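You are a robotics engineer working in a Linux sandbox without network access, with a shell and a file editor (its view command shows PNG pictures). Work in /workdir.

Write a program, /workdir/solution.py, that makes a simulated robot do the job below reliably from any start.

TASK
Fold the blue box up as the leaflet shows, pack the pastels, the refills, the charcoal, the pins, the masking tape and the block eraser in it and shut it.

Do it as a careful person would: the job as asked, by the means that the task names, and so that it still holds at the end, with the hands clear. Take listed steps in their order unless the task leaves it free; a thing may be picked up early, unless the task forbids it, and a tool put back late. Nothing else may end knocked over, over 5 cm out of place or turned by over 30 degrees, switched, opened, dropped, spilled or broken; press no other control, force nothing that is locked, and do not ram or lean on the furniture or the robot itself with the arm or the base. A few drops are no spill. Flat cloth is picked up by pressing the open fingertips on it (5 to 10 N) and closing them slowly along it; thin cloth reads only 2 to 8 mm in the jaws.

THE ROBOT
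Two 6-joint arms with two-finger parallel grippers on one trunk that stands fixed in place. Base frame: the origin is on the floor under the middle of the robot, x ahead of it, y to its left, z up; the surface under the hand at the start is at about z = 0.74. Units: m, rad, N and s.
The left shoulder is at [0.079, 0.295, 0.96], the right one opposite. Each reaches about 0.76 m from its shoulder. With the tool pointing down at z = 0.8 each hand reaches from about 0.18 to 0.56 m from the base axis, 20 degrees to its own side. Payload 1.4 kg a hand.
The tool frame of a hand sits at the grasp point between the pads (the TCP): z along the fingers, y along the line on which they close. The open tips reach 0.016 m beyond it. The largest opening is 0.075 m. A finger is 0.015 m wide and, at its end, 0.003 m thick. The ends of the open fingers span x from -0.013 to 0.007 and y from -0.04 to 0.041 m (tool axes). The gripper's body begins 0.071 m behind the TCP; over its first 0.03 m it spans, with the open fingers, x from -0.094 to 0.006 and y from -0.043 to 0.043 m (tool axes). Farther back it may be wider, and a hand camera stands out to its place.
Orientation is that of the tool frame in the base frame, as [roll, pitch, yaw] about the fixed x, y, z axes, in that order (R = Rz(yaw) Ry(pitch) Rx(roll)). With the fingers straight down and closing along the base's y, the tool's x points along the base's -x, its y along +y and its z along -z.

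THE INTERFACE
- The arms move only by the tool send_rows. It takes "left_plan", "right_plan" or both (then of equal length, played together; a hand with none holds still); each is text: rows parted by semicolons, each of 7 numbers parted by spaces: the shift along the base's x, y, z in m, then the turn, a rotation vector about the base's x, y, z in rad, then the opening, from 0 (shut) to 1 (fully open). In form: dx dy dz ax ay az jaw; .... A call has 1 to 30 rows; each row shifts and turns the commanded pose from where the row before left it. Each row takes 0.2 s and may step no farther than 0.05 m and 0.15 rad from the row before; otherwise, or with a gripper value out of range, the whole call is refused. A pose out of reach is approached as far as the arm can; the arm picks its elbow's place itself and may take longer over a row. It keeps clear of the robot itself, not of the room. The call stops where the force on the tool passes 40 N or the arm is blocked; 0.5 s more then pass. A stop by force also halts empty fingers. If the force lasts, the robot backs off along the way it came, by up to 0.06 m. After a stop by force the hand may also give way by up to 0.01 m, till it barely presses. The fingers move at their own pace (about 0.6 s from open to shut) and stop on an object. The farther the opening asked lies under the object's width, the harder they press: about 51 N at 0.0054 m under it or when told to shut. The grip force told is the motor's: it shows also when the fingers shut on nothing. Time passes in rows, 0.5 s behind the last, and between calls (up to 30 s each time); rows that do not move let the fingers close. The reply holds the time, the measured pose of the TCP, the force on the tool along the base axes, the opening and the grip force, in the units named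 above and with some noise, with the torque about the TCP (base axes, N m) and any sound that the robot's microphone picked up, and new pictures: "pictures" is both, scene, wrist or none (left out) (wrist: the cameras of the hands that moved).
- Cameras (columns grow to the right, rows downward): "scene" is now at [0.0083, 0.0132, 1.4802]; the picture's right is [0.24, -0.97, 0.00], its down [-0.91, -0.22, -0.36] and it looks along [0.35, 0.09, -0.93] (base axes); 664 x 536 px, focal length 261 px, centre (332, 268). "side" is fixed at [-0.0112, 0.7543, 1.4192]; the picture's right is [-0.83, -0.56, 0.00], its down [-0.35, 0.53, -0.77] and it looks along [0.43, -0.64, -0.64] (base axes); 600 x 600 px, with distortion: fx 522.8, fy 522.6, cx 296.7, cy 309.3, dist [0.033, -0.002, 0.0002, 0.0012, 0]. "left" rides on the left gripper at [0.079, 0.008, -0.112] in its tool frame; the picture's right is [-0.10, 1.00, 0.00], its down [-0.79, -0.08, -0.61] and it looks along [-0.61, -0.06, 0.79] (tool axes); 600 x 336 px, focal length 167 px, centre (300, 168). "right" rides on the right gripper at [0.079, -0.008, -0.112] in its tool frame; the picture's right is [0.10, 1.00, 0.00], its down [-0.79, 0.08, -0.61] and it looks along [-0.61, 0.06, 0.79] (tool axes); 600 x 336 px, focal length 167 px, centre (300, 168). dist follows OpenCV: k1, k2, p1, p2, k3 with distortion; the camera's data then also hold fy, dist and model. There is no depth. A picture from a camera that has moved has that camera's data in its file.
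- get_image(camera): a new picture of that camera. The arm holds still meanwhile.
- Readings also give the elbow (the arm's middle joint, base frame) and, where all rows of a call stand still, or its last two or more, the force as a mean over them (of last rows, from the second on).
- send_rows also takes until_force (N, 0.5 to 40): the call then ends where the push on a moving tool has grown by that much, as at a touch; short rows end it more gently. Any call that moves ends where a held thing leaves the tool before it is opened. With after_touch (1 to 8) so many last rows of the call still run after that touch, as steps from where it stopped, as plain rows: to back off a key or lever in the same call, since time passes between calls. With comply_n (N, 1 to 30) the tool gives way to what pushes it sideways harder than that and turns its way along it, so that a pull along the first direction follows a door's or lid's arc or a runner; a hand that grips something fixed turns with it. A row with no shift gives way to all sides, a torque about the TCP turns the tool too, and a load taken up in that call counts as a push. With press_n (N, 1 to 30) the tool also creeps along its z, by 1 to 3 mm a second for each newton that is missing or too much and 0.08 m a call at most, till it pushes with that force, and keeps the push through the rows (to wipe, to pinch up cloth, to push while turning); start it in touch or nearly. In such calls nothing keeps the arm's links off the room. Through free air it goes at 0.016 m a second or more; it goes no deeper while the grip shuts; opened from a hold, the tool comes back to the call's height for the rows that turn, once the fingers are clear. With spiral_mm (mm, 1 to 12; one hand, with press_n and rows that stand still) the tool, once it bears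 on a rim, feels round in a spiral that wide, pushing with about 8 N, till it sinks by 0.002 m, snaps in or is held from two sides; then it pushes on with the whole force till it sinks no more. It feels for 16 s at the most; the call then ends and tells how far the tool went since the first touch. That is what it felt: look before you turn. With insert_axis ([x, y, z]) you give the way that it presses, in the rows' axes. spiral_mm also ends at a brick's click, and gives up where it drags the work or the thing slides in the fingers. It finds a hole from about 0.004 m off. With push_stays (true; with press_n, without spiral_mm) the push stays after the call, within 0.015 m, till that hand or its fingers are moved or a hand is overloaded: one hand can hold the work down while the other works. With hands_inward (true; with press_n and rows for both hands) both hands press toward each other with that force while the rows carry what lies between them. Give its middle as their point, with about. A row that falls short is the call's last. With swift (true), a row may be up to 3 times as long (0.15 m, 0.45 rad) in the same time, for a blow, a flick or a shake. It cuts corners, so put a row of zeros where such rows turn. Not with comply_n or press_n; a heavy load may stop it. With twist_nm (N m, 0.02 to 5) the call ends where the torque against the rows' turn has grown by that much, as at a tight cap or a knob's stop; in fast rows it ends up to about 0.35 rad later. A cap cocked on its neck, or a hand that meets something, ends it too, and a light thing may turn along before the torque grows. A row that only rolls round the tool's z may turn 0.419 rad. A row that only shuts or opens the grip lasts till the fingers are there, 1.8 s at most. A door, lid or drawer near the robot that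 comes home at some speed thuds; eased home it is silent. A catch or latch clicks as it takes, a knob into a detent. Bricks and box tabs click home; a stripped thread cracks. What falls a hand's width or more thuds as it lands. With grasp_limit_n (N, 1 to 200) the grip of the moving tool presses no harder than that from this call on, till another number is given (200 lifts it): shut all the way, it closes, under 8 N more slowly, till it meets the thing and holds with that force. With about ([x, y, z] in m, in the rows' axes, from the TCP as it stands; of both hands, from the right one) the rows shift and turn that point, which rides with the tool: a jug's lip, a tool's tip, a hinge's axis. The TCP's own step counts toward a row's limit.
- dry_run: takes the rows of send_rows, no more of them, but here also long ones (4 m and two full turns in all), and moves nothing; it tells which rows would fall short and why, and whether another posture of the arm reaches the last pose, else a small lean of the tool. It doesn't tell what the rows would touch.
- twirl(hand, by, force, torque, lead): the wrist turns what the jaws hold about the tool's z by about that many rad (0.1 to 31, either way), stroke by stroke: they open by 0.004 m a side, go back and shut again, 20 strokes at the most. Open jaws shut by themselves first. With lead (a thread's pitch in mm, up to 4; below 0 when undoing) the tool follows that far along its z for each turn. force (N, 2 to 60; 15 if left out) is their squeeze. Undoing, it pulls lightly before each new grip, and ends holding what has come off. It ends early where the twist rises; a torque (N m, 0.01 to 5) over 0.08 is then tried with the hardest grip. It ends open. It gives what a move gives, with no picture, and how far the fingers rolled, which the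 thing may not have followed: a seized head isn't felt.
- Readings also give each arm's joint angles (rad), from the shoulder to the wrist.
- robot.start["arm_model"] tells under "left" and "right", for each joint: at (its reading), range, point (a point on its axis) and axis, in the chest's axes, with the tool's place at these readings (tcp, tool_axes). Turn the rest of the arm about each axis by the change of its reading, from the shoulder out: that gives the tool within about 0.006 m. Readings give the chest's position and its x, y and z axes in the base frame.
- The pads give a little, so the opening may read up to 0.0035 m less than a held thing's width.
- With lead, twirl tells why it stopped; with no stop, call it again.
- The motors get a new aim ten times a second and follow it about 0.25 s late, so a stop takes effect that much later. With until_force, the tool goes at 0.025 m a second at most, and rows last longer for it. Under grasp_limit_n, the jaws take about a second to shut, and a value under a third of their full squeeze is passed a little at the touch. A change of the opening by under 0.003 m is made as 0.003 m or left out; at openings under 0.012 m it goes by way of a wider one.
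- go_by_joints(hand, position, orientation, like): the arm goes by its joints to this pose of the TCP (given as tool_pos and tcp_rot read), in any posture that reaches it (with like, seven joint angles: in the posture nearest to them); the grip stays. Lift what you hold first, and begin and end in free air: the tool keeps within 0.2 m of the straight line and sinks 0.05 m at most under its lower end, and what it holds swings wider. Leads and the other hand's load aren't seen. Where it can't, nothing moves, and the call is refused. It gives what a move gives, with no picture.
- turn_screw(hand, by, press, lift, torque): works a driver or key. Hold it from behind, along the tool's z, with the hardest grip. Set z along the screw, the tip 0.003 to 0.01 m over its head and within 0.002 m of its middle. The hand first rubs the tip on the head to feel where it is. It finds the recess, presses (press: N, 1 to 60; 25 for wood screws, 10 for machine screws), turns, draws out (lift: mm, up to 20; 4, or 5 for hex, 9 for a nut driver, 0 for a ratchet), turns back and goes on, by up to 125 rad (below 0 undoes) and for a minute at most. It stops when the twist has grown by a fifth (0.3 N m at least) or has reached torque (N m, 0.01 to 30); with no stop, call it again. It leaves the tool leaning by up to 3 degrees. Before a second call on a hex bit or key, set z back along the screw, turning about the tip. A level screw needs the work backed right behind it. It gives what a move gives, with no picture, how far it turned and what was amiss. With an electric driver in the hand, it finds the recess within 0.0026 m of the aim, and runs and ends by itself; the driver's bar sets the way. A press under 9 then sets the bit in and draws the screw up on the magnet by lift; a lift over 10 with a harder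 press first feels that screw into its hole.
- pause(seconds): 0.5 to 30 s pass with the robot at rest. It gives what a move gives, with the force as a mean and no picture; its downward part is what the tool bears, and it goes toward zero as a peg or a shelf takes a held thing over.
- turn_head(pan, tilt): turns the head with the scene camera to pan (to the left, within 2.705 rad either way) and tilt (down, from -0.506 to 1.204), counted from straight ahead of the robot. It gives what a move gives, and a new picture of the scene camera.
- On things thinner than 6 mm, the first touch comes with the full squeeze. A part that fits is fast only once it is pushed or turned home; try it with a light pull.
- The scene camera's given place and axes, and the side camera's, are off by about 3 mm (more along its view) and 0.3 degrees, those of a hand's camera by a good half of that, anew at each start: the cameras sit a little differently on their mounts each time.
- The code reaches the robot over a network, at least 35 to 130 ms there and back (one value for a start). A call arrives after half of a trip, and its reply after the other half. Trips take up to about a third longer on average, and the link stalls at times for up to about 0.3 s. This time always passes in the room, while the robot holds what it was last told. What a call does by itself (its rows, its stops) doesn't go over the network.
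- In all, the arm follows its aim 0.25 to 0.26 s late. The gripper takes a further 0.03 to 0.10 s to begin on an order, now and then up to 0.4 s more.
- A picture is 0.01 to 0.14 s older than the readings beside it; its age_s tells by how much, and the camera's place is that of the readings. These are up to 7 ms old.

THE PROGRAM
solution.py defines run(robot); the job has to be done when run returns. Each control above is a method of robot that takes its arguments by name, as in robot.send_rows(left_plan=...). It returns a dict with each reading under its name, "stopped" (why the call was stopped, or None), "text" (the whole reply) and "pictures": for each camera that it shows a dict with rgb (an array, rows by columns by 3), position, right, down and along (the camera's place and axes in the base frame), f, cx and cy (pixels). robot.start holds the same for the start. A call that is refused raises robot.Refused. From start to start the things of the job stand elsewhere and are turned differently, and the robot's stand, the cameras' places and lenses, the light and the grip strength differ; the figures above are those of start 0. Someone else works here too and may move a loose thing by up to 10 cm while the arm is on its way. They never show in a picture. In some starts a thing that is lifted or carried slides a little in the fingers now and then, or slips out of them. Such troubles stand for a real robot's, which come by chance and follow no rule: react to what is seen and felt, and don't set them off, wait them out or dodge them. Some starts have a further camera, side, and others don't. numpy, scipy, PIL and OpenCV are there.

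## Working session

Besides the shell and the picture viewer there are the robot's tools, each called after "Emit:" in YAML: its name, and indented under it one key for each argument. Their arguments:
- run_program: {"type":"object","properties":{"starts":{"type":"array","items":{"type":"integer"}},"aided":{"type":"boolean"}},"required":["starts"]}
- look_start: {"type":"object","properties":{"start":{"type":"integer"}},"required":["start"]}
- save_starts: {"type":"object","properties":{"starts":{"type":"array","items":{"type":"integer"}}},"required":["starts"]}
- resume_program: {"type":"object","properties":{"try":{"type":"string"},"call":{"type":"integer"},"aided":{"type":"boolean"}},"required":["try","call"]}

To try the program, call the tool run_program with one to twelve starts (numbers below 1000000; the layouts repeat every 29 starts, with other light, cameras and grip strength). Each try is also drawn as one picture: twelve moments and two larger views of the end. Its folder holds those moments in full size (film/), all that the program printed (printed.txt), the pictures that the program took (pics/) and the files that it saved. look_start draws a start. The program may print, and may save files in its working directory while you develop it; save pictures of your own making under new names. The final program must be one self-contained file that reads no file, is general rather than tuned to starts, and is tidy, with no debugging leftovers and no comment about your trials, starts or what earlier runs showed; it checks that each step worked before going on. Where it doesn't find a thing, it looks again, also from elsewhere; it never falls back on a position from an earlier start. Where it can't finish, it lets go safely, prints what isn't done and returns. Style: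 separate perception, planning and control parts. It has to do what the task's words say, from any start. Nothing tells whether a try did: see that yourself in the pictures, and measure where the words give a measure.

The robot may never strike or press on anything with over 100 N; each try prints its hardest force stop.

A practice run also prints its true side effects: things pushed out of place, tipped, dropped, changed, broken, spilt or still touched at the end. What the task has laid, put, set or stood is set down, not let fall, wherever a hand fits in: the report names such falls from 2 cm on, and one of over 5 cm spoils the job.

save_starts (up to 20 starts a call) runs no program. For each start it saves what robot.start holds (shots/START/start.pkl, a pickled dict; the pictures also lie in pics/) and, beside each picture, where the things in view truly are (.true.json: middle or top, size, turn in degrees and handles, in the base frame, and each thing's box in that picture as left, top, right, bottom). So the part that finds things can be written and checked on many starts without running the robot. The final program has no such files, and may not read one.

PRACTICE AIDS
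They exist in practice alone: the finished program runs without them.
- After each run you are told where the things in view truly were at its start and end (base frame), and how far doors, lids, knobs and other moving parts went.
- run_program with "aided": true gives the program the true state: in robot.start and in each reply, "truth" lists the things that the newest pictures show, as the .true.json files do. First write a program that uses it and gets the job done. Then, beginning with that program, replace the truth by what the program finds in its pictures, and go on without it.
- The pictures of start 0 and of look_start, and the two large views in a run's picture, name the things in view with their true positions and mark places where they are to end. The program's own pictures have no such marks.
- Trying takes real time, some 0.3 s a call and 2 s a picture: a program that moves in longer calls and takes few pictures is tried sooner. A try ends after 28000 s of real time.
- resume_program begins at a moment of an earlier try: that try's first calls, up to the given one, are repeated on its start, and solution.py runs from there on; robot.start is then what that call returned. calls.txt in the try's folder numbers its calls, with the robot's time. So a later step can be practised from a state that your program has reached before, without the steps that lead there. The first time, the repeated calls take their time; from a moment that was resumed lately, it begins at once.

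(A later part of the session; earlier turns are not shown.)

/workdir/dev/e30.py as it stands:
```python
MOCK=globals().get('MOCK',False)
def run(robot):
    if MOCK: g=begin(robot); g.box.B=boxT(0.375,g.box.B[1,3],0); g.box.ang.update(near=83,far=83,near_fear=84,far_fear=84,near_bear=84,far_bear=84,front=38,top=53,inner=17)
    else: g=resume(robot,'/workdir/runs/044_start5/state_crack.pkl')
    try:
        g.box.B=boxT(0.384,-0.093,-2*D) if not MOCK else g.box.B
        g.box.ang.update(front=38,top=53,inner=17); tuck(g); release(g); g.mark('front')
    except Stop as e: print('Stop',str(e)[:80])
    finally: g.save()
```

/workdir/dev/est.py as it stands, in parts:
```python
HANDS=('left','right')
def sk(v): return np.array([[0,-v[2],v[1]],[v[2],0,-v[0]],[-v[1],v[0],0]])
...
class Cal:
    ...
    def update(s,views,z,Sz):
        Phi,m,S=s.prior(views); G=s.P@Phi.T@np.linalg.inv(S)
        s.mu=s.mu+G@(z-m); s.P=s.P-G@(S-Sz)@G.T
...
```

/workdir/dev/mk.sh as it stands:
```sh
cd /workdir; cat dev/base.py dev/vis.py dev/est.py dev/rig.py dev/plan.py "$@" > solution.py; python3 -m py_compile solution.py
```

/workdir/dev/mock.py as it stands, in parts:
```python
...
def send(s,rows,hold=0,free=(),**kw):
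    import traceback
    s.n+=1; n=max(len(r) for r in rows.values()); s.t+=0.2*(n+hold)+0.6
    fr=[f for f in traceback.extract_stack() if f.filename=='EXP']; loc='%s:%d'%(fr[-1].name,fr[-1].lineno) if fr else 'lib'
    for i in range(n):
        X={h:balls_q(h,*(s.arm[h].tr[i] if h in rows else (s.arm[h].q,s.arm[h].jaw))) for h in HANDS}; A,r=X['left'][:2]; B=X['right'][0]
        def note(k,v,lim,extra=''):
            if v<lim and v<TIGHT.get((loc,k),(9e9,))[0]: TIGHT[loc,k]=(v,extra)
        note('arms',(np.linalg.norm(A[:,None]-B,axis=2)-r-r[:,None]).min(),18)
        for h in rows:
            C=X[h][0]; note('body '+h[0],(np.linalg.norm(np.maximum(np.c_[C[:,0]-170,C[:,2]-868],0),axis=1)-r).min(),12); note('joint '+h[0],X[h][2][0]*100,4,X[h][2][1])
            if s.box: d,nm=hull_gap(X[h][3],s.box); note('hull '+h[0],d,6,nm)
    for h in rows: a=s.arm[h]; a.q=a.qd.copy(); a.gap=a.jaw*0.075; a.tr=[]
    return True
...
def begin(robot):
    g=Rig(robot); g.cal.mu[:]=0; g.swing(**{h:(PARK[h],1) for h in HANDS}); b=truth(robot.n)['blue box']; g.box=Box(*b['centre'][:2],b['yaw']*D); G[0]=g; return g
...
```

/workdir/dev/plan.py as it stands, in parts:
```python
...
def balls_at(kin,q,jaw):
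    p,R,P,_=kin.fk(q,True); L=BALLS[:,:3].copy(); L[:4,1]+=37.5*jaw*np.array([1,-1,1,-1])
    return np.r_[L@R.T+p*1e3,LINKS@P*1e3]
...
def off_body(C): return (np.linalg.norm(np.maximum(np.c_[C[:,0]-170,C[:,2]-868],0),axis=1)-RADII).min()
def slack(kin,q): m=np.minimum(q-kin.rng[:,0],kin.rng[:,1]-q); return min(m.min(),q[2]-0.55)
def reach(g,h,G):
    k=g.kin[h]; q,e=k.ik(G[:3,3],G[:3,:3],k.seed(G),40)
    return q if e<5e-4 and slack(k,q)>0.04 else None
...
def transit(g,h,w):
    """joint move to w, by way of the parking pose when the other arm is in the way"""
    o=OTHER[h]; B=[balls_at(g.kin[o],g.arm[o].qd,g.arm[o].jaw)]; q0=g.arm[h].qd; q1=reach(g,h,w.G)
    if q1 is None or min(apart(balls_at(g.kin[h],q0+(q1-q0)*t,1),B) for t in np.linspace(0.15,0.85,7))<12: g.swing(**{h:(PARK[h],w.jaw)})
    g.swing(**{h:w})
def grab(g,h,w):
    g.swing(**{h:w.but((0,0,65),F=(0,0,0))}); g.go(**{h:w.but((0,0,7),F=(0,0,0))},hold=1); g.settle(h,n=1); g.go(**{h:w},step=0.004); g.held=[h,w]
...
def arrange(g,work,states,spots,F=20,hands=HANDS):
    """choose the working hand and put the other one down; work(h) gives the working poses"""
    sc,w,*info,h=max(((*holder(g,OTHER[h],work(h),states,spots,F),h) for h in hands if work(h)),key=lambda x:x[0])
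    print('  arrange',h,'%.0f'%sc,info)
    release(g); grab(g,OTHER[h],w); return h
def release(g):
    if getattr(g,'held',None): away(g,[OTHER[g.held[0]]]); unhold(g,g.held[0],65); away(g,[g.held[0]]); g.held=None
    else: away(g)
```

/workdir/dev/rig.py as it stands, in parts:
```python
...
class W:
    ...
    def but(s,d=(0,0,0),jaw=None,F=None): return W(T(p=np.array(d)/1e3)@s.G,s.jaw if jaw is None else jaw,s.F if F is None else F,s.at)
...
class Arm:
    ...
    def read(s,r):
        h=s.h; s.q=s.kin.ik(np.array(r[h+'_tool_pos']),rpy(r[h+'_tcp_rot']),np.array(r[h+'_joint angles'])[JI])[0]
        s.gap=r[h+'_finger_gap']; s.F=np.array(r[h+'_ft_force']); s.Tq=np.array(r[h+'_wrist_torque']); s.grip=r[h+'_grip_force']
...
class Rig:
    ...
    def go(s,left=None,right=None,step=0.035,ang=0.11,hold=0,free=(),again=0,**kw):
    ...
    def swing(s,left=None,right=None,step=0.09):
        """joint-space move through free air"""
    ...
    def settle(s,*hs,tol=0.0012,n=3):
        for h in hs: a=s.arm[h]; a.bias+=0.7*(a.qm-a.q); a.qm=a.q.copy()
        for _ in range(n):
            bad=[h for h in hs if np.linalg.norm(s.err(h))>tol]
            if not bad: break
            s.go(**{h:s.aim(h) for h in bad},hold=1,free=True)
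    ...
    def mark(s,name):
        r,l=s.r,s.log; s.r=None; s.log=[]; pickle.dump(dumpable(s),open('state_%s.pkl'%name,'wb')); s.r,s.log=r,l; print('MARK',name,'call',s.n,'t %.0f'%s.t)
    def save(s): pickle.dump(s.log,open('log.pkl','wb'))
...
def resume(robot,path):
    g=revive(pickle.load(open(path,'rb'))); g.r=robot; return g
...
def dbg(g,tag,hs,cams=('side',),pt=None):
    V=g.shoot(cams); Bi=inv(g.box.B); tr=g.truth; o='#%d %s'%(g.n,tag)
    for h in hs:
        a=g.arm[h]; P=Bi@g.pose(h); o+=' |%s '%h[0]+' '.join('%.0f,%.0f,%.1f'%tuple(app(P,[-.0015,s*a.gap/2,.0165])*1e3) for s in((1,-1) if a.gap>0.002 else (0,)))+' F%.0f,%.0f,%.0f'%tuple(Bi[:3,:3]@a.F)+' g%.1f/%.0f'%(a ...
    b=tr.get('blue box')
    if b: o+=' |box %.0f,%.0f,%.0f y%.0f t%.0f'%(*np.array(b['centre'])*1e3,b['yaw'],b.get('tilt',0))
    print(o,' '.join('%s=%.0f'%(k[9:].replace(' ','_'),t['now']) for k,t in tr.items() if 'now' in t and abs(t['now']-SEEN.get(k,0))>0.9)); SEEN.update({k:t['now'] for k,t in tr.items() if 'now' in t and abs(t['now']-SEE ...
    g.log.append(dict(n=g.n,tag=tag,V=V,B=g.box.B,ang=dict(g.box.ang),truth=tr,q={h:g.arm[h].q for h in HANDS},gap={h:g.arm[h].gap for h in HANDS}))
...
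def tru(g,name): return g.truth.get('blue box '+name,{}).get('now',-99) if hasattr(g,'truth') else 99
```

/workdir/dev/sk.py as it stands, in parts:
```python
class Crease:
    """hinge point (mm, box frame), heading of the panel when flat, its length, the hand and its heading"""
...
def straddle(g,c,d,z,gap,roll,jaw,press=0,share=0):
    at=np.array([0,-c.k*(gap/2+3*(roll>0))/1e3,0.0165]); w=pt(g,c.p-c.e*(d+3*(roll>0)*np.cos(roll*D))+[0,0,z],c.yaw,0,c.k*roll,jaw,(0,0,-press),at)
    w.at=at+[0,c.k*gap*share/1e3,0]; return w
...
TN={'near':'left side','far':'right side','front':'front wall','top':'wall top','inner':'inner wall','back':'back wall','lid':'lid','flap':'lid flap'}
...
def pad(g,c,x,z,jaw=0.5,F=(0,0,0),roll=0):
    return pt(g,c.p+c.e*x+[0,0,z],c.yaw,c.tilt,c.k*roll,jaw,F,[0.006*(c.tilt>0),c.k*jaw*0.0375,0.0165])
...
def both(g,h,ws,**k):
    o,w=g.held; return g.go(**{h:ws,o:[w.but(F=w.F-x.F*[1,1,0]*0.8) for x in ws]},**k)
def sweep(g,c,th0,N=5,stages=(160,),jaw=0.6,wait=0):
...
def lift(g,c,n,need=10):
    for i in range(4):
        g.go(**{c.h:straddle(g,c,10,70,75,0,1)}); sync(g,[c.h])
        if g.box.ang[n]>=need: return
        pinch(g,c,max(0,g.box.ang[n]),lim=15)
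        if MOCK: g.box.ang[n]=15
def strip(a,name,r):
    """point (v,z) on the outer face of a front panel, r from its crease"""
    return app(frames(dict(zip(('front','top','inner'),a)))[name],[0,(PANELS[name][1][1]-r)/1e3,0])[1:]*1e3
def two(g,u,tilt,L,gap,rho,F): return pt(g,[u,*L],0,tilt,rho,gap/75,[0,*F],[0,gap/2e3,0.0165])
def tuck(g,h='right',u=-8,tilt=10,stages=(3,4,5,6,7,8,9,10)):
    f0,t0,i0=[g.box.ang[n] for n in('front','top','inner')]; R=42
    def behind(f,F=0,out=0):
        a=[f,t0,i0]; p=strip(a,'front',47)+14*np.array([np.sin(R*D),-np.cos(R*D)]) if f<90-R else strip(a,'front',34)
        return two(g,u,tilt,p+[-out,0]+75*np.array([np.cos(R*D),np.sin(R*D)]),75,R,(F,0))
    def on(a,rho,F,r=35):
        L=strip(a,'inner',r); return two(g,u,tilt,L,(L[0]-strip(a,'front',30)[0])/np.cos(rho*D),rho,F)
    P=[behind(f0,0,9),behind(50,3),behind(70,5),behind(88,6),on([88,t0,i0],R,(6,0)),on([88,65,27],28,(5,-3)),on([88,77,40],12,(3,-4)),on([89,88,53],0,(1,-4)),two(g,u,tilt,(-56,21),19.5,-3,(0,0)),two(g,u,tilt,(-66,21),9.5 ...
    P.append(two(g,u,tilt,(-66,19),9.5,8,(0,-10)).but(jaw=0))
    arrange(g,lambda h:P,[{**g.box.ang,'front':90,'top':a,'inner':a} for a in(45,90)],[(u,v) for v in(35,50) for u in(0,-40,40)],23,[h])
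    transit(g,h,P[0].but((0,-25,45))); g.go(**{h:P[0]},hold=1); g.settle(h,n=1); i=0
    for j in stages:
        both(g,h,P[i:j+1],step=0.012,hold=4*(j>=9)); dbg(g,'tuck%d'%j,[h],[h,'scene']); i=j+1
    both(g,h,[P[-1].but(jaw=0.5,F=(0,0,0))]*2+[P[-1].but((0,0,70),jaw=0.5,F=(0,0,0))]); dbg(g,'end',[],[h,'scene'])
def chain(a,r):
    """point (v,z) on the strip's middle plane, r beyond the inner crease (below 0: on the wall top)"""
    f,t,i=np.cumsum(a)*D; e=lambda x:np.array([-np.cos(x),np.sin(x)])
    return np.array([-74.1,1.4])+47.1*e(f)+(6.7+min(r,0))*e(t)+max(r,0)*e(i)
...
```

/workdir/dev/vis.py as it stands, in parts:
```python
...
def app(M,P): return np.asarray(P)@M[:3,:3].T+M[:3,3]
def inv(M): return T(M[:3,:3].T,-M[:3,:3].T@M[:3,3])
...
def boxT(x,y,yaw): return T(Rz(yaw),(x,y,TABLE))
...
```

Emit:
resume_program:
  try: "044_start5"
  call: 279
  aided: true

```text
start 5: the program ran to its end; ended at 454 s after 9 calls; force stops 1, the hardest at 40 N; side effects: postbox is still touched; postbox inner is still touched; picture: runs/046_start5/film.png
truly, at the start (base frame, m): blue box middle [0.441, -0.107, 0.741], turned 6.0 degrees; pastels middle [0.598, 0.316, 0.753], turned 93.0 degrees; blue box inside top [0.441, -0.105, 0.743], turned 6.0 degrees; refills middle [0.484, -0.518, 0.753], turned 32.0 degrees; charcoal middle [0.513, 0.318, 0.753], turned 83.0 degrees; pins middle [0.444, -0.443, 0.753], turned 22.0 degrees; masking tape middle [0.428, 0.32, 0.754], turned 92.0 degrees; block eraser middle [0.404, -0.368, 0.753], turned 31.0 degrees; cork pad middle [0.444, -0.443, 0.742], turned 28.0 degrees; felt pad middle [0.513, 0.318, 0.742], turned 89.0 degrees; square button middle [0.58, -0.585, 0.748], turned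 -90.0 degrees; rocker button middle [0.58, -0.53, 0.748], turned -90.0 degrees; blue box lid flap middle [0.413, 0.17, 0.741], turned to 0.0 degrees (shut 90.0, open 0.0); handset back shell middle [0.553, -0.74, 0.75], turned -90.0 degrees; big round button middle [0.63, -0.585, 0.748], turned -90.0 degrees; square button middle [0.63, -0.53, 0.748], turned -90.0 degrees
truly, at the end (base frame, m): blue box middle [0.383, -0.093, 0.741], turned -1.0 degrees; pastels middle [0.598, 0.316, 0.753], turned 93.0 degrees; blue box inside top [0.383, -0.092, 0.743], turned -1.0 degrees; refills middle [0.484, -0.518, 0.753], turned 32.0 degrees; charcoal middle [0.513, 0.318, 0.753], turned 83.0 degrees; pins middle [0.444, -0.443, 0.753], turned 22.0 degrees; masking tape middle [0.428, 0.32, 0.754], turned 92.0 degrees; block eraser middle [0.404, -0.368, 0.753], turned 31.0 degrees; blue box back wall middle [0.385, 0.004, 0.742], turned to 0.2 degrees (shut 90.0, open 0.0); blue box inner wall middle [0.381, -0.153, 0.783], turned to 11.0 degrees (shut 90.0, open 0.0); blue box wall top middle [0.381, -0.179, 0.786], turned to 106.1 degrees (shut 90.0, open 0.0); blue box front wall middle [0.381, -0.175, 0.764], turned to 70.5 degrees (shut 90.0, open 0.0); blue box right back ear middle [0.464, -0.022, 0.772], turned to 83.4 degrees (shut 90.0, open 0.0); blue box left back ear middle [0.305, -0.018, 0.772], turned to 83.8 degrees (shut 90.0, open 0.0); blue box left front ear middle [0.29, -0.136, 0.768], turned to 153.2 degrees (shut 90.0, open 0.0); blue box right front ear middle [0.474, -0.14, 0.768], turned to 152.8 degrees (shut 90.0, open 0.0)
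truly, parts that move: blue box lid flap turns from 90 (shut) to 0 (open) degrees: 0 at the start, 0 to 0.1 on the way, 0.1 at the end; blue box inner wall turns from 90 (shut) to 0 (open) degrees: 16.7 at the start, 11 to 18.3 on the way, 11 at the end; blue box wall top turns from 90 (shut) to 0 (open) degrees: 52.8 at the start, 52.8 to 106.1 on the way, 106.1 at the end; blue box left front ear turns from 90 (shut) to 0 (open) degrees: 84.4 at the start, 84.3 to 154.2 on the way, 153.2 at the end; blue box front wall turns from 90 (shut) to 0 (open) degrees: 38.3 at the start, 3.4 to 71.8 on the way, 70.5 at the end; blue box right front ear turns from 90 (shut) to 0 (open) degrees: 78.3 at the start, 78.3 to 153.8 on the way, 152.8 at the end; blue box right back ear turns from 90 (shut) to 0 (open) degrees: 83.4 at the start, 83.4 to 83.4 on the way, 83.4 at the end; blue box back wall turns from 90 (shut) to 0 (open) degrees: -0 at the start, -0 to 0.2 on the way, 0.2 at the end
  arrange right 25 [(0, 50), -94, 42]
   STOP 288 stopped in row 5 (right hand): the force on the tool passed its limit at 40 N (the reading []
Stop stopped in row 5 (right hand): the force on the tool passed its limit at 40 N (t
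```

```bash
cd /workdir; ls runs/046_start5 runs/046_start5/film; tail -12 runs/046_start5/calls.txt | cut -c1-200; python3 - <<'E'
import cv2,glob
f=sorted(glob.glob('/workdir/runs/046_start5/film/*'))
print([ (x[-20:],cv2.imread(x).shape) for x in f][:3])
E
```

```text
runs/046_start5:
calls.txt
film
film.png
log.pkl
printed.txt
solution.py

runs/046_start5/film:
00_433s.png
01_433s.png
02_433s.png
03_433s.png
04_433s.png
05_433s.png
06_454s.png
07_454s.png
08_454s.png
09_454s.png
10_454s.png
11_454s.png
277 431.6 s send_rows
278 433.3 s send_rows
279 437.9 s send_rows
280 439.6 s send_rows
281 443.4 s send_rows
282 444.6 s send_rows
283 445.6 s send_rows
284 446.9 s send_rows
285 449.9 s send_rows
286 451.3 s send_rows
287 452.4 s send_rows
288 454.3 s send_rows
[('rt5/film/00_433s.png', (400, 640, 3)), ('rt5/film/01_433s.png', (400, 640, 3)), ('rt5/film/02_433s.png', (400, 640, 3))]
```

View /workdir/runs/046_start5/film.png

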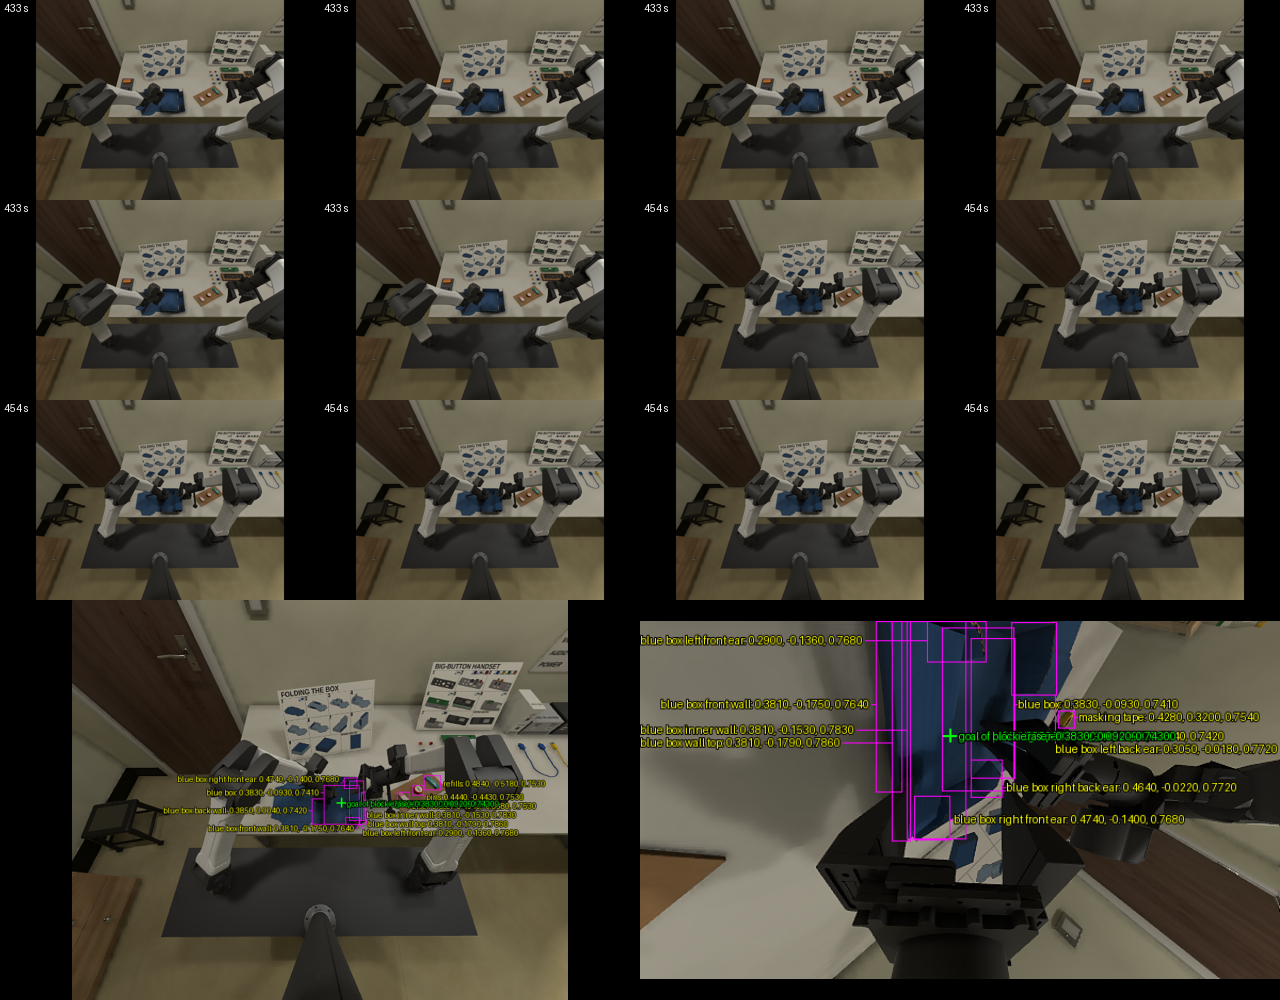

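```bash
cd /workdir; python3 - <<'E'
s=open('dev/mock.py').read()
s=s.replace("""            if s.box: d,nm""","""            if s.box and os.environ.get('TR') and h==os.environ['TR']: print(loc,np.round(app(inv(s.box.B)@X[h][3],[[0,k*0.0375*s.arm[h].tr[i][1],0.0165] for k in(1,-1)])*1e3).ravel())
            if s.box: d,nm""")
open('dev/mock.py','w').write(s)
E
V=1 TR=right python3 dev/mock.py dev/plan.py,dev/sk.py,dev/e30.py 5 | grep -E "transit|tuck|both" | head -32
```

```text
transit:46 [ -98. -288.  224.  -97. -362.  219.]
transit:46 [ -73. -267.  205.  -72. -341.  194.]
transit:46 [ -53. -243.  187.  -50. -317.  171.]
transit:46 [ -35. -218.  171.  -32. -290.  150.]
transit:46 [ -22. -191.  157.  -17. -261.  129.]
transit:46 [ -12. -164.  144.   -6. -231.  111.]
transit:46 [  -7. -136.  132.    0. -199.   93.]
transit:46 [  -5. -108.  122.    3. -168.   78.]
transit:46 [  -8.  -81.  114.    1. -137.   65.]
tuck:170 [  -8.  -68.   92.    1. -124.   42.]
tuck:170 [  -8.  -56.   69.    1. -112.   20.]
both:120 [  -8.  -56.   69.    1. -112.   20.]
both:120 [  -8.  -48.   73.    1. -104.   23.]
both:120 [ -8. -41.  77.   1. -97.  27.]
both:120 [ -8. -31.  83.   1. -87.  34.]
both:120 [ -8. -21.  86.   1. -77.  36.]
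both:120 [ -8. -30.  76.  -0. -77.  35.]
both:120 [ -8. -38.  67.  -2. -76.  33.]
both:120 [ -8. -37.  62.  -2. -77.  33.]
both:120 [ -8. -36.  58.  -3. -77.  32.]
both:120 [ -8. -35.  53.  -4. -76.  31.]
both:120 [ -8. -35.  47.  -5. -77.  30.]
both:120 [ -8. -36.  42.  -5. -77.  29.]
both:120 [ -8. -37.  37.  -6. -76.  28.]
both:120 [ -8. -41.  30.  -7. -76.  26.]
both:120 [ -8. -45.  23.  -8. -76.  23.]
both:120 [ -8. -56.  21.  -8. -75.  22.]
both:120 [ -8. -71.  21.  -8. -71.  21.]
both:120 [ -8. -71.  20.  -8. -71.  20.]
both:120 [ -8. -71.  18.  -8. -71.  18.]
both:120 [ -8. -61.  20.  -7. -80.  17.]
both:120 [ -8. -52.  21.  -7. -89.  16.]
```

```bash
cd /workdir; python3 - <<'E'
s=open('dev/sk.py').read()
s=s.replace("""transit(g,h,P[0].but((0,-25,45))); g.go(**{h:P[0]},hold=1); g.settle(h,n=1); i=0""","""transit(g,h,P[0].but((0,-25,45))); dbg(g,'above',[h],[h,'scene']); g.go(**{h:P[0].but((0,-12,22))},hold=1); dbg(g,'half',[h],[h,'scene']); g.go(**{h:P[0]},hold=1); dbg(g,'at',[h],[h,'scene']); g.settle(h,n=1); i=0""")
open('dev/sk.py','w').write(s)
E
sed -i 's/tuck(g); release(g)/tuck(g,stages=()); release(g)/' dev/e30.py; bash dev/mk.sh dev/sk.py dev/e30.py
```

```text
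(no output)
```

Emit:
resume_program:
  try: "044_start5"
  call: 279
  aided: true

```text
start 5: the program ran to its end; ended at 465 s after 21 calls; force stops 0; side effects: none; picture: runs/047_start5/film.png
truly, at the start (base frame, m): blue box middle [0.441, -0.107, 0.741], turned 6.0 degrees; pastels middle [0.598, 0.316, 0.753], turned 93.0 degrees; blue box inside top [0.441, -0.105, 0.743], turned 6.0 degrees; refills middle [0.484, -0.518, 0.753], turned 32.0 degrees; charcoal middle [0.513, 0.318, 0.753], turned 83.0 degrees; pins middle [0.444, -0.443, 0.753], turned 22.0 degrees; masking tape middle [0.428, 0.32, 0.754], turned 92.0 degrees; block eraser middle [0.404, -0.368, 0.753], turned 31.0 degrees; cork pad middle [0.444, -0.443, 0.742], turned 28.0 degrees; felt pad middle [0.513, 0.318, 0.742], turned 89.0 degrees; square button middle [0.58, -0.585, 0.748], turned -90.0 degrees; rocker button middle [0.58, -0.53, 0.748], turned -90.0 degrees; blue box lid flap middle [0.413, 0.17, 0.741], turned to 0.0 degrees (shut 90.0, open 0.0); handset back shell middle [0.553, -0.74, 0.75], turned -90.0 degrees; big round button middle [0.63, -0.585, 0.748], turned -90.0 degrees; square button middle [0.63, -0.53, 0.748], turned -90.0 degrees
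truly, at the end (base frame, m): blue box middle [0.383, -0.094, 0.741], turned -2.0 degrees; pastels middle [0.598, 0.316, 0.753], turned 93.0 degrees; blue box inside top [0.383, -0.092, 0.743], turned -2.0 degrees; refills middle [0.484, -0.518, 0.753], turned 32.0 degrees; charcoal middle [0.513, 0.318, 0.753], turned 83.0 degrees; pins middle [0.444, -0.443, 0.753], turned 22.0 degrees; masking tape middle [0.428, 0.32, 0.754], turned 92.0 degrees; block eraser middle [0.404, -0.368, 0.753], turned 31.0 degrees; cork pad middle [0.444, -0.443, 0.742], turned 28.0 degrees; blue box inner wall middle [0.38, -0.201, 0.791], turned to 21.0 degrees (shut 90.0, open 0.0); blue box wall top middle [0.379, -0.21, 0.766], turned to 64.5 degrees (shut 90.0, open 0.0); blue box left front ear middle [0.309, -0.165, 0.77], turned to 84.5 degrees (shut 90.0, open 0.0); blue box front wall middle [0.38, -0.189, 0.752], turned to 26.3 degrees (shut 90.0, open 0.0); felt pad middle [0.513, 0.318, 0.742], turned 89.0 degrees; blue box lid flap middle [0.391, 0.184, 0.742], turned to 0.1 degrees (shut 90.0, open 0.0); blue box right front ear middle [0.454, -0.172, 0.771], turned to 78.4 degrees (shut 90.0, open 0.0)
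truly, parts that move: blue box lid flap turns from 90 (shut) to 0 (open) degrees: 0 at the start, 0 to 0.1 on the way, 0.1 at the end; blue box inner wall turns from 90 (shut) to 0 (open) degrees: 16.7 at the start, 16.7 to 21 on the way, 21 at the end; blue box wall top turns from 90 (shut) to 0 (open) degrees: 52.8 at the start, 52.8 to 93.1 on the way, 64.5 at the end; blue box left front ear turns from 90 (shut) to 0 (open) degrees: 84.4 at the start, 84.3 to 84.8 on the way, 84.5 at the end; blue box front wall turns from 90 (shut) to 0 (open) degrees: 38.3 at the start, 6.4 to 38.3 on the way, 26.3 at the end; blue box right front ear turns from 90 (shut) to 0 (open) degrees: 78.3 at the start, 78.3 to 78.7 on the way, 78.4 at the end; blue box right back ear turns from 90 (shut) to 0 (open) degrees: 83.4 at the start, 83.4 to 83.4 on the way, 83.4 at the end; blue box back wall turns from 90 (shut) to 0 (open) degrees: -0 at the start, -0 to 0.2 on the way, 0.1 at the end
  arrange right 25 [(0, 50), -94, 42]
#287 above |r -4,-68,122.5 6,-120,69.4 F-3,0,2 g75.0/0 |box 382,-94,741 y-2 t0 inner_wall=17 wall_top=53 left_back_ear=84 right_back_ear=83 front_wall=38 left_front_ear=84 right_front_ear=78
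#290 half |r -6,-57,97.8 3,-109,44.6 F-4,-0,3 g75.0/0 |box 382,-94,741 y-2 t0 
#293 at |r -5,-58,62.9 4,-115,15.4 F-1,-12,7 g75.0/0 |box 382,-94,741 y-2 t0 wall_top=92 front_wall=6
#297 end |box 383,-94,741 y-2 t0 inner_wall=21 wall_top=65 front_wall=26 left_side=80
MARK front call 300 t 465
```

```bash
cd /workdir; F=1 W=0.16 C=0,-70,30 python3 dev/view.py 047 2 450 right,scene above half at
```

```text
/workdir/runs/047_start5 6
```

View /workdir/tmp/a.png

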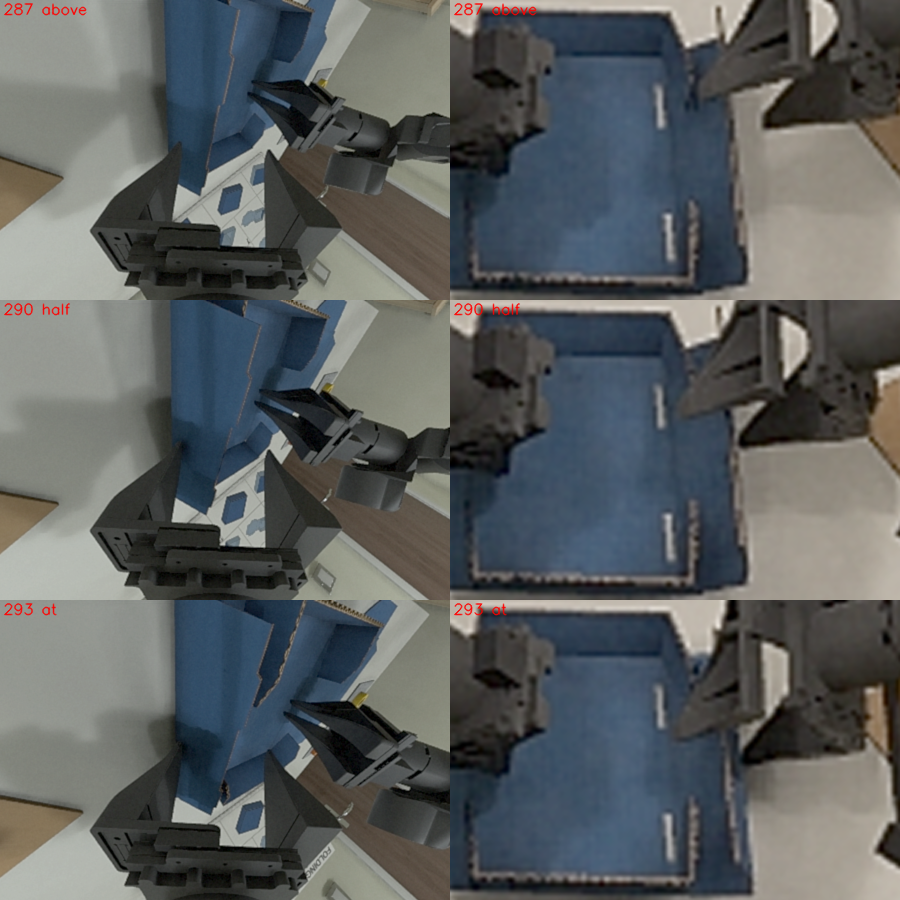

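```bash
cd /workdir; python3 - <<'E'
s=open('dev/sk.py').read()
s=s.replace("""dbg(g,'above',[h],[h,'scene']); g.go(**{h:P[0].but((0,-12,22))},hold=1); dbg(g,'half',[h],[h,'scene']); g.go(**{h:P[0]},hold=1); dbg(g,'at',[h],[h,'scene']); g.settle(h,n=1); i=0""","""g.go(**{h:P[0].but((0,-14,12))},hold=1); g.settle(h,n=1); g.go(**{h:P[0]},hold=1); i=0""")
open('dev/sk.py','w').write(s)
s=open('dev/plan.py').read()
s=s.replace("""    g.swing(**{h:w})
def grab""","""    g.swing(**{h:w}); g.settle(h,n=1,tol=0.003)
def grab""")
open('dev/plan.py','w').write(s)
E
sed -i 's/tuck(g,stages=()); release(g)/tuck(g); release(g)/' dev/e30.py; bash dev/mk.sh dev/sk.py dev/e30.py
```

```text
(no output)
```

Emit:
resume_program:
  try: "044_start5"
  call: 279
  aided: true

```text
start 5: the program ran to its end; ended at 478 s after 40 calls; force stops 0; side effects: none; picture: runs/048_start5/film.png
truly, at the start (base frame, m): blue box middle [0.441, -0.107, 0.741], turned 6.0 degrees; pastels middle [0.598, 0.316, 0.753], turned 93.0 degrees; blue box inside top [0.441, -0.105, 0.743], turned 6.0 degrees; refills middle [0.484, -0.518, 0.753], turned 32.0 degrees; charcoal middle [0.513, 0.318, 0.753], turned 83.0 degrees; pins middle [0.444, -0.443, 0.753], turned 22.0 degrees; masking tape middle [0.428, 0.32, 0.754], turned 92.0 degrees; block eraser middle [0.404, -0.368, 0.753], turned 31.0 degrees; cork pad middle [0.444, -0.443, 0.742], turned 28.0 degrees; felt pad middle [0.513, 0.318, 0.742], turned 89.0 degrees; square button middle [0.58, -0.585, 0.748], turned -90.0 degrees; rocker button middle [0.58, -0.53, 0.748], turned -90.0 degrees; blue box lid flap middle [0.413, 0.17, 0.741], turned to 0.0 degrees (shut 90.0, open 0.0); handset back shell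 middle [0.553, -0.74, 0.75], turned -90.0 degrees; big round button middle [0.63, -0.585, 0.748], turned -90.0 degrees; square button middle [0.63, -0.53, 0.748], turned -90.0 degrees
truly, at the end (base frame, m): blue box middle [0.383, -0.094, 0.741], turned -2.0 degrees; pastels middle [0.598, 0.316, 0.753], turned 93.0 degrees; blue box inside top [0.383, -0.092, 0.743], turned -2.0 degrees; refills middle [0.484, -0.518, 0.753], turned 32.0 degrees; charcoal middle [0.513, 0.318, 0.753], turned 83.0 degrees; pins middle [0.444, -0.443, 0.753], turned 22.0 degrees; masking tape middle [0.428, 0.32, 0.754], turned 92.0 degrees; block eraser middle [0.404, -0.368, 0.753], turned 31.0 degrees; cork pad middle [0.444, -0.443, 0.742], turned 28.0 degrees; blue box wall top middle [0.38, -0.197, 0.781], turned to 52.7 degrees (shut 90.0, open 0.0); blue box inner wall middle [0.381, -0.174, 0.791], turned to 60.5 degrees (shut 90.0, open 0.0); blue box left front ear middle [0.311, -0.166, 0.768], turned to 84.4 degrees (shut 90.0, open 0.0); blue box front wall middle [0.38, -0.183, 0.76], turned to 50.9 degrees (shut 90.0, open 0.0); felt pad middle [0.513, 0.318, 0.742], turned 89.0 degrees; blue box lid flap middle [0.391, 0.184, 0.742], turned to 0.1 degrees (shut 90.0, open 0.0); blue box right front ear middle [0.451, -0.171, 0.768], turned to 82.7 degrees (shut 90.0, open 0.0)
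truly, parts that move: blue box lid flap turns from 90 (shut) to 0 (open) degrees: 0 at the start, 0 to 0.1 on the way, 0.1 at the end; blue box inner wall turns from 90 (shut) to 0 (open) degrees: 16.7 at the start, 16.7 to 111.2 on the way, 60.5 at the end; blue box wall top turns from 90 (shut) to 0 (open) degrees: 52.8 at the start, 42.5 to 90.9 on the way, 52.7 at the end; blue box left front ear turns from 90 (shut) to 0 (open) degrees: 84.4 at the start, 84.3 to 98.3 on the way, 84.4 at the end; blue box front wall turns from 90 (shut) to 0 (open) degrees: 38.3 at the start, 38.1 to 91.4 on the way, 50.9 at the end; blue box right front ear turns from 90 (shut) to 0 (open) degrees: 78.3 at the start, 78.3 to 102.6 on the way, 82.7 at the end; blue box right back ear turns from 90 (shut) to 0 (open) degrees: 83.4 at the start, 83.3 to 83.4 on the way, 83.3 at the end; blue box back wall turns from 90 (shut) to 0 (open) degrees: -0 at the start, -0 to 0.5 on the way, 0.4 at the end
  arrange right 25 [(0, 50), -94, 42]
#292 tuck3 |r -7,-20,87.6 2,-75,37.5 F5,-6,-3 g75.0/0 |box 382,-94,741 y-2 t0 inner_wall=17 wall_top=50 front_wall=85 right_back_ear=83 left_back_ear=84 left_front_ear=90 right_front_ear=96
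#295 tuck4 |r -6,-35,71.6 1,-71,36.9 F0,-3,5 g50.7/1 |box 382,-94,741 y-2 t0 wall_top=47 front_wall=91 left_front_ear=98 right_front_ear=103
#298 tuck5 |r -5,-31,57.6 -0,-72,34.2 F-1,-5,2 g47.6/0 |box 383,-94,741 y-2 t0 wall_top=43 inner_wall=42
#301 tuck6 |r -4,-36,36.2 -3,-75,27.3 F-4,-4,5 g39.8/1 |box 383,-94,741 y-2 t0 wall_top=69 inner_wall=50 front_wall=88 left_front_ear=92 right_front_ear=92
#304 tuck7 |r -4,-44,22.8 -4,-75,22.4 F-3,-2,4 g30.2/1 |box 383,-94,741 y-2 t0 inner_wall=53 wall_top=90 front_wall=89
#307 tuck8 |r -4,-56,21.6 -4,-75,22.4 F-1,-4,5 g19.3/52 |box 383,-94,741 y-2 t0 inner_wall=70 right_front_ear=91
#310 tuck9 |r -4,-66,22.6 -4,-75,22.8 F5,2,4 g8.7/37 |box 383,-94,741 y-2 t0 wall_top=69 inner_wall=111 front_wall=90 left_front_ear=90
#313 tuck10 |r -3,-66,21.8 -3,-77,20.3 F5,7,16 g11.2/52 |box 383,-94,741 y-2 t0 wall_top=66 inner_wall=110 right_front_ear=90
#316 end |box 383,-94,741 y-2 t0 inner_wall=60 wall_top=53 front_wall=51 left_front_ear=84 right_front_ear=83
MARK front call 319 t 478
```

```bash
cd /workdir; python3 - <<'E'
s=open('dev/sk.py').read()
a=s.index('def tuck'); b=s.index('def chain')
s=s[:a]+'''def tuck(g,h='right',u=-8,tilt=10):
    f0,t0,i0=[g.box.ang[n] for n in('front','top','inner')]; R=42
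    def behind(f,F=0,out=0):
        a=[f,t0,i0]; p=strip(a,'front',47)+14*np.array([np.sin(R*D),-np.cos(R*D)]) if f<90-R else strip(a,'front',34)
        return two(g,u,tilt,p+[-out,0]+75*np.array([np.cos(R*D),np.sin(R*D)]),75,R,(F,0))
    def on(Th,r=35):
        x=(Th-88-t0-i0)/2; a=[88,t0+x,i0+x]; rho,Fv,Fz=[np.interp(Th,[158,180,205,230],y) for y in([R,28,12,0],[5,4,3,1],[0,-3,-4,-4])]
        L=strip(a,'inner',r); return two(g,u,tilt,L,(L[0]-strip(a,'front',30)[0])/np.cos(rho*D),rho,(Fv,Fz))
    A=[behind(f0,0,9)]+[behind(f,f/17) for f in np.linspace(max(50,f0),86,3)]; B=[on(x) for x in np.linspace(83+t0+i0,230,4)]
    C=lambda z,F=0,rho=-1:two(g,u,tilt,(-66,z),9.5,rho,(0,-F)).but(jaw=0)
    arrange(g,lambda h:A+B+[C(15)],[{**g.box.ang,'front':90,'top':a,'inner':a} for a in(45,90)],[(u,v) for v in(35,50) for u in(0,-40,40)],23,[h])
    transit(g,h,A[0].but((0,-25,45))); g.go(**{h:A[0].but((0,-14,12))},hold=1); g.settle(h,n=1); g.go(**{h:A[0]},hold=1)
    both(g,h,A[1:],step=0.012); dbg(g,'raised',[h],[h,'scene']); both(g,h,B,step=0.012); dbg(g,'over',[h],[h,'scene'])
    both(g,h,[two(g,u,tilt,(-56,22),19.5,-1,(0,0)),C(22)],step=0.012,hold=4); dbg(g,'shut',[h],[h,'scene'])
    both(g,h,[C(22)],hold=3,grasp_limit_n=15); dbg(g,'light',[h],[h,'scene'])
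    both(g,h,[C(19,20),C(16,28)],step=0.002,hold=2); dbg(g,'down',[h],[h,'scene'])
    both(g,h,[C(16).but(jaw=0.5)]*2+[C(86).but(jaw=0.5)],grasp_limit_n=200); dbg(g,'end',[],[h,'scene'])
'''+s[b:]
open('dev/sk.py','w').write(s)
E
cat > dev/e30.py <<'E'
MOCK=globals().get('MOCK',False)
def run(robot):
    if MOCK: g=begin(robot); g.box.B=boxT(0.375,g.box.B[1,3],0); g.box.ang.update(near=83,far=83,near_fear=84,far_fear=84,near_bear=84,far_bear=84)
    else: g=resume(robot,'/workdir/runs/048_start5/state_front.pkl')
    try:
        g.box.ang.update(front=51,top=53,inner=60); tuck(g); release(g); g.mark('front')
    except Stop as e: print('Stop',str(e)[:80])
    finally: g.save()
E
python3 dev/mock.py dev/plan.py,dev/sk.py,dev/e30.py 5 && bash dev/mk.sh dev/sk.py dev/e30.py
```

```text
5 y-107 t35  
```

Emit:
resume_program:
  try: "048_start5"
  call: 319
  aided: true

```text
start 5: the program ran to its end; ended at 516 s after 31 calls; force stops 0; side effects: none; picture: runs/049_start5/film.png
truly, at the start (base frame, m): blue box middle [0.441, -0.107, 0.741], turned 6.0 degrees; pastels middle [0.598, 0.316, 0.753], turned 93.0 degrees; blue box inside top [0.441, -0.105, 0.743], turned 6.0 degrees; refills middle [0.484, -0.518, 0.753], turned 32.0 degrees; charcoal middle [0.513, 0.318, 0.753], turned 83.0 degrees; pins middle [0.444, -0.443, 0.753], turned 22.0 degrees; masking tape middle [0.428, 0.32, 0.754], turned 92.0 degrees; block eraser middle [0.404, -0.368, 0.753], turned 31.0 degrees; cork pad middle [0.444, -0.443, 0.742], turned 28.0 degrees; felt pad middle [0.513, 0.318, 0.742], turned 89.0 degrees; square button middle [0.58, -0.585, 0.748], turned -90.0 degrees; rocker button middle [0.58, -0.53, 0.748], turned -90.0 degrees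; blue box lid flap middle [0.413, 0.17, 0.741], turned to 0.0 degrees (shut 90.0, open 0.0); handset back shell middle [0.553, -0.74, 0.75], turned -90.0 degrees; big round button middle [0.63, -0.585, 0.748], turned -90.0 degrees; square button middle [0.63, -0.53, 0.748], turned -90.0 degrees
truly, at the end (base frame, m): blue box middle [0.383, -0.094, 0.741], turned -2.0 degrees; pastels middle [0.598, 0.316, 0.753], turned 93.0 degrees; blue box inside top [0.383, -0.092, 0.743], turned -2.0 degrees; refills middle [0.484, -0.518, 0.753], turned 32.0 degrees; charcoal middle [0.513, 0.318, 0.753], turned 83.0 degrees; pins middle [0.444, -0.443, 0.753], turned 22.0 degrees; masking tape middle [0.428, 0.32, 0.754], turned 92.0 degrees; block eraser middle [0.404, -0.368, 0.753], turned 31.0 degrees; cork pad middle [0.444, -0.443, 0.742], turned 28.0 degrees; blue box left front ear middle [0.313, -0.163, 0.766], turned to 89.6 degrees (shut 90.0, open 0.0); blue box wall top middle [0.381, -0.165, 0.789], turned to 81.1 degrees (shut 90.0, open 0.0); blue box front wall middle [0.381, -0.168, 0.765], turned to 89.5 degrees (shut 90.0, open 0.0); felt pad middle [0.513, 0.318, 0.742], turned 89.0 degrees; blue box inner wall middle [0.381, -0.161, 0.766], turned to 98.0 degrees (shut 90.0, open 0.0); blue box lid flap middle [0.39, 0.184, 0.742], turned to 0.1 degrees (shut 90.0, open 0.0); blue box right front ear middle [0.448, -0.167, 0.766], turned to 89.6 degrees (shut 90.0, open 0.0)
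truly, parts that move: blue box lid flap turns from 90 (shut) to 0 (open) degrees: 0 at the start, 0 to 0.1 on the way, 0.1 at the end; blue box inner wall turns from 90 (shut) to 0 (open) degrees: 16.7 at the start, 16.7 to 117.5 on the way, 98 at the end; blue box wall top turns from 90 (shut) to 0 (open) degrees: 52.8 at the start, 42.5 to 90.9 on the way, 81.1 at the end; blue box left front ear turns from 90 (shut) to 0 (open) degrees: 84.4 at the start, 84.3 to 98.3 on the way, 89.6 at the end; blue box front wall turns from 90 (shut) to 0 (open) degrees: 38.3 at the start, 38.1 to 91.4 on the way, 89.5 at the end; blue box right front ear turns from 90 (shut) to 0 (open) degrees: 78.3 at the start, 78.3 to 102.6 on the way, 89.6 at the end; blue box right back ear turns from 90 (shut) to 0 (open) degrees: 83.4 at the start, 83.3 to 83.4 on the way, 83.3 at the end; blue box back wall turns from 90 (shut) to 0 (open) degrees: -0 at the start, -0 to 0.6 on the way, 0.2 at the end
  arrange right 25 [(0, 50), -94, 42]
#332 raised |r -5,-19,85.2 4,-75,35.9 F5,-4,-5 g75.0/1 |box 383,-94,741 y-2 t0 wall_top=49 inner_wall=58 front_wall=87 right_back_ear=83 left_back_ear=84 left_front_ear=90 right_front_ear=90
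#335 over |r 0,-44,29.5 0,-74,29.5 F-1,-3,14 g29.7/4 |box 383,-94,741 y-2 t0 wall_top=46 inner_wall=91 front_wall=91 left_front_ear=93 right_front_ear=93
#338 shut |r 0,-65,27.0 0,-74,27.2 F3,-1,12 g8.4/45 |box 383,-94,741 y-2 t0 wall_top=62 inner_wall=118 left_front_ear=90 right_front_ear=90
#341 light |r -0,-65,27.3 0,-74,27.4 F6,-0,10 g8.7/19 |box 383,-94,741 y-2 t0 
   SOUND 342 heard click, click
#344 down |r -2,-67,11.2 -2,-76,11.4 F1,-1,24 g9.5/16 |box 383,-94,741 y-2 t0 inner_wall=98 wall_top=82
#347 end |box 383,-94,741 y-2 t0 wall_top=81 front_wall=90
MARK front call 350 t 516
```

```bash
cd /workdir; grep -n "Crease(" dev/e2[0-7].py | cut -c1-260 | head; cat dev/e22.py; cat dev/off.py
```

```text
dev/e20.py:6:        N,F=Crease('left side',(-96.4,-55),180,47,'right',90,25),Crease('right side',(96.4,-55),0,47,'right',90,25)
dev/e21.py:12:        lift(g,Crease('inner wall',(0,-127.9),-90,44.7,'right',0),'inner'); hold(g,'left',(0,35),23,30,-70); sync(g,['right'],'inner'); g.mark('inner')
dev/e23.py:6:        c=Crease('inner wall',(0,-127.9),-90,44.7,'right',0); g.swing(right=straddle(g,c,10,70,75,0,1))
dev/e25.py:6:        c=Crease('inner wall',(0,-127.9),-90,44.7,'right',0); g.swing(left=PARK['left'],right=straddle(g,c,10,70,75,0,1))
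dev/e27.py:6:        c=Crease('wall top',(0,-121.2),-90,51.4,'right',0); g.swing(left=PARK["left"],right=straddle(g,c,10,70,75,0,1))
MOCK=globals().get('MOCK',False)
def run(robot):
    if MOCK: g=begin(robot); g.box.B=boxT(0.375,g.box.B[1,3],0); g.box.ang.update(near=83,far=83)
    else: g=resume(robot,'/workdir/runs/031_start5/state_walls.pkl')
    try:
        for side,which in(('far','fear'),('near','fear'),('far','bear'),('near','bear')):
            ear(g,side,which,(60,146) if which=='fear' else (146,)); g.box.ang[side+'_'+which]=87
        release(g); g.mark('ears')
    except Stop as e: print('Stop',str(e)[:80])
    finally: g.save()
import json,glob,sys
for f in('base','vis','est','rig'): exec(open(f'/workdir/dev/{f}.py').read())
def start(n): return pickle.load(open(f'/workdir/shots/{n}/start.pkl','rb'))
def truth(n):
    o={}
    for f in glob.glob(f'/workdir/shots/{n}/pics/*.true.json'):
        j=json.load(open(f)); j=j if isinstance(j,list) else next(v for v in j.values() if isinstance(v,list))
        for t in j: o[t['name']]=t
    return o
st=start(0); KIN={h:Kin(st['arm_model'][h],st['chest position'],st['chest axes']) for h in HANDS}
def feas(h,G):
    k=KIN[h]; q,e=k.ik(G[:3,3],G[:3,:3],k.seed(G),40)
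    return e<5e-4 and q[2]>0.55 and (np.minimum(q-k.rng[:,0],k.rng[:,1]-q)>0.03).all()
_th=np.load('/workdir/tmp/sph.npy'); _S=_th[:52].reshape(13,4); _NJ=np.array([[0,0,1,0,0,0],[0,0,0,1,0,0],[0,0,.33,.67,0,0],[0,0,.67,.33,0,0],[0,0,0,0,1,0],[0,0,0,.5,.5,0]])
def balls(h,G,jaw):
    k=KIN[h]; q,e=k.ik(G[:3,3],G[:3,:3],k.seed(G),40); P=k.fk(q,True)[2]; L=_S[:,:3].copy(); L[:4,1]+=37.5*jaw*np.array([1,-1,1,-1])
    marg=min(np.minimum(q-k.rng[:,0],k.rng[:,1]-q).min(),q[2]-0.55) if e<5e-4 else -9
    return np.r_[app(G,L/1e3),_NJ@P]*1e3,np.r_[_S[:,3],_th[52:58]],marg
def clear(L,R):
    """(arm-arm mm, body mm left/right, joint margins)"""
    A,r,ml=balls('left',*L); B,_,mr=balls('right',*R)
    body=lambda C:(np.linalg.norm(np.maximum(np.c_[C[:,0]-170,C[:,2]-868],0),axis=1)-r).min()
    return (np.linalg.norm(A[:,None]-B,axis=2)-r-r[:,None]).min(),body(A),body(B),ml,mr
```

```bash
cd /workdir; cat >> dev/sk.py <<'E'
def options(name,p,out,L,width,tilts=(0,)):
    return [Crease(name,p,out,L,h,(out+s*90+180)%360-180,t,width) for t in tilts for h in HANDS for s in(1,-1)]
def room(g,h,ws):
    Q=[reach(g,h,w.G) for w in ws]
    return -99 if any(q is None for q in Q) else min(min(100*slack(g.kin[h],q),off_body(balls_at(g.kin[h],q,w.jaw))) for q,w in zip(Q,ws))
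def turn_up(g,name,p,out,L,width,cmd,spots,wait=5):
    sc,c=max(((room(g,c.h,[straddle(g,c,10,70,75,0,1),straddle(g,c,7,2.8,52,-3,0.7),straddle(g,c,7,2.8,46,44,0.7)]),c) for c in options(name,p,out,L,width)),key=lambda x:x[0])
    print('  pinch by',c.h,c.yaw,'%.0f'%sc); release(g); transit(g,c.h,straddle(g,c,10,70,75,0,1)); lift(g,c,name,12); th0=g.box.ang[name]
    work=lambda c:[pad(g,c,x,z,0.6) for x,z in((L+14,60),(L+14,3),(0,L-11),(-L+11,10))]
    C={h:max((c for c in options(name,p,out,L,width,(0,12,25)) if c.h==h),key=lambda c:min(room(g,h,work(c)),12)-0.1*c.tilt) for h in HANDS}
    h=arrange(g,lambda h:work(C[h]),[{**g.box.ang,name:a} for a in(th0,90,140)],spots,23); c=C[h]; print('  sweep by',c.h,c.yaw,c.tilt)
    transit(g,h,work(c)[0]); sweep(g,c,th0,stages=(cmd,),wait=wait)
    if MOCK: g.box.ang[name]=0.6*(cmd-10)
    else: g.box.ang[name]=tru(g,TN[name])
E
cat > dev/e31.py <<'E'
MOCK=globals().get('MOCK',False)
def run(robot):
    if MOCK: g=begin(robot); g.box.B=boxT(0.375,g.box.B[1,3],0)
    else: g=resume(robot,'/workdir/runs/049_start5/state_front.pkl')
    try:
        g.box.ang.update(near=89,far=89,near_fear=90,far_fear=90,near_bear=84,far_bear=84,front=90,top=81,inner=98)
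        for n,s in(('far_wing',1),('near_wing',-1)):
            turn_up(g,n,(s*92,203),90-90*s,39,125,158,[(u,v) for v in(140,100,240) for u in(-40*s,0)]); g.mark(n)
        turn_up(g,'flap',(0,259.2),90,38.3,174,95,[(u,v) for v in(150,100) for u in(0,-30,30)],0)
        release(g); g.mark('lidparts')
    except Stop as e: print('Stop',str(e)[:80])
    finally: g.save()
E
V=1 python3 dev/mock.py dev/plan.py,dev/sk.py,dev/e31.py 5 && bash dev/mk.sh dev/sk.py dev/e31.py
```

```text
  pinch by left -90 30
  arrange left 27 [(-40, 140), 25, 42]
  sweep by left -90 0
  pinch by left -90 10
  arrange left 7 [(40, 100), 115, 42]
  sweep by left -90 0
  pinch by left 0 16
  arrange left 26 [(0, 100), 68, 32]
  sweep by left 0 0
5 y-107 t140 grab:48 hull r 5 inner; both:120 hull r 5 inner 
```

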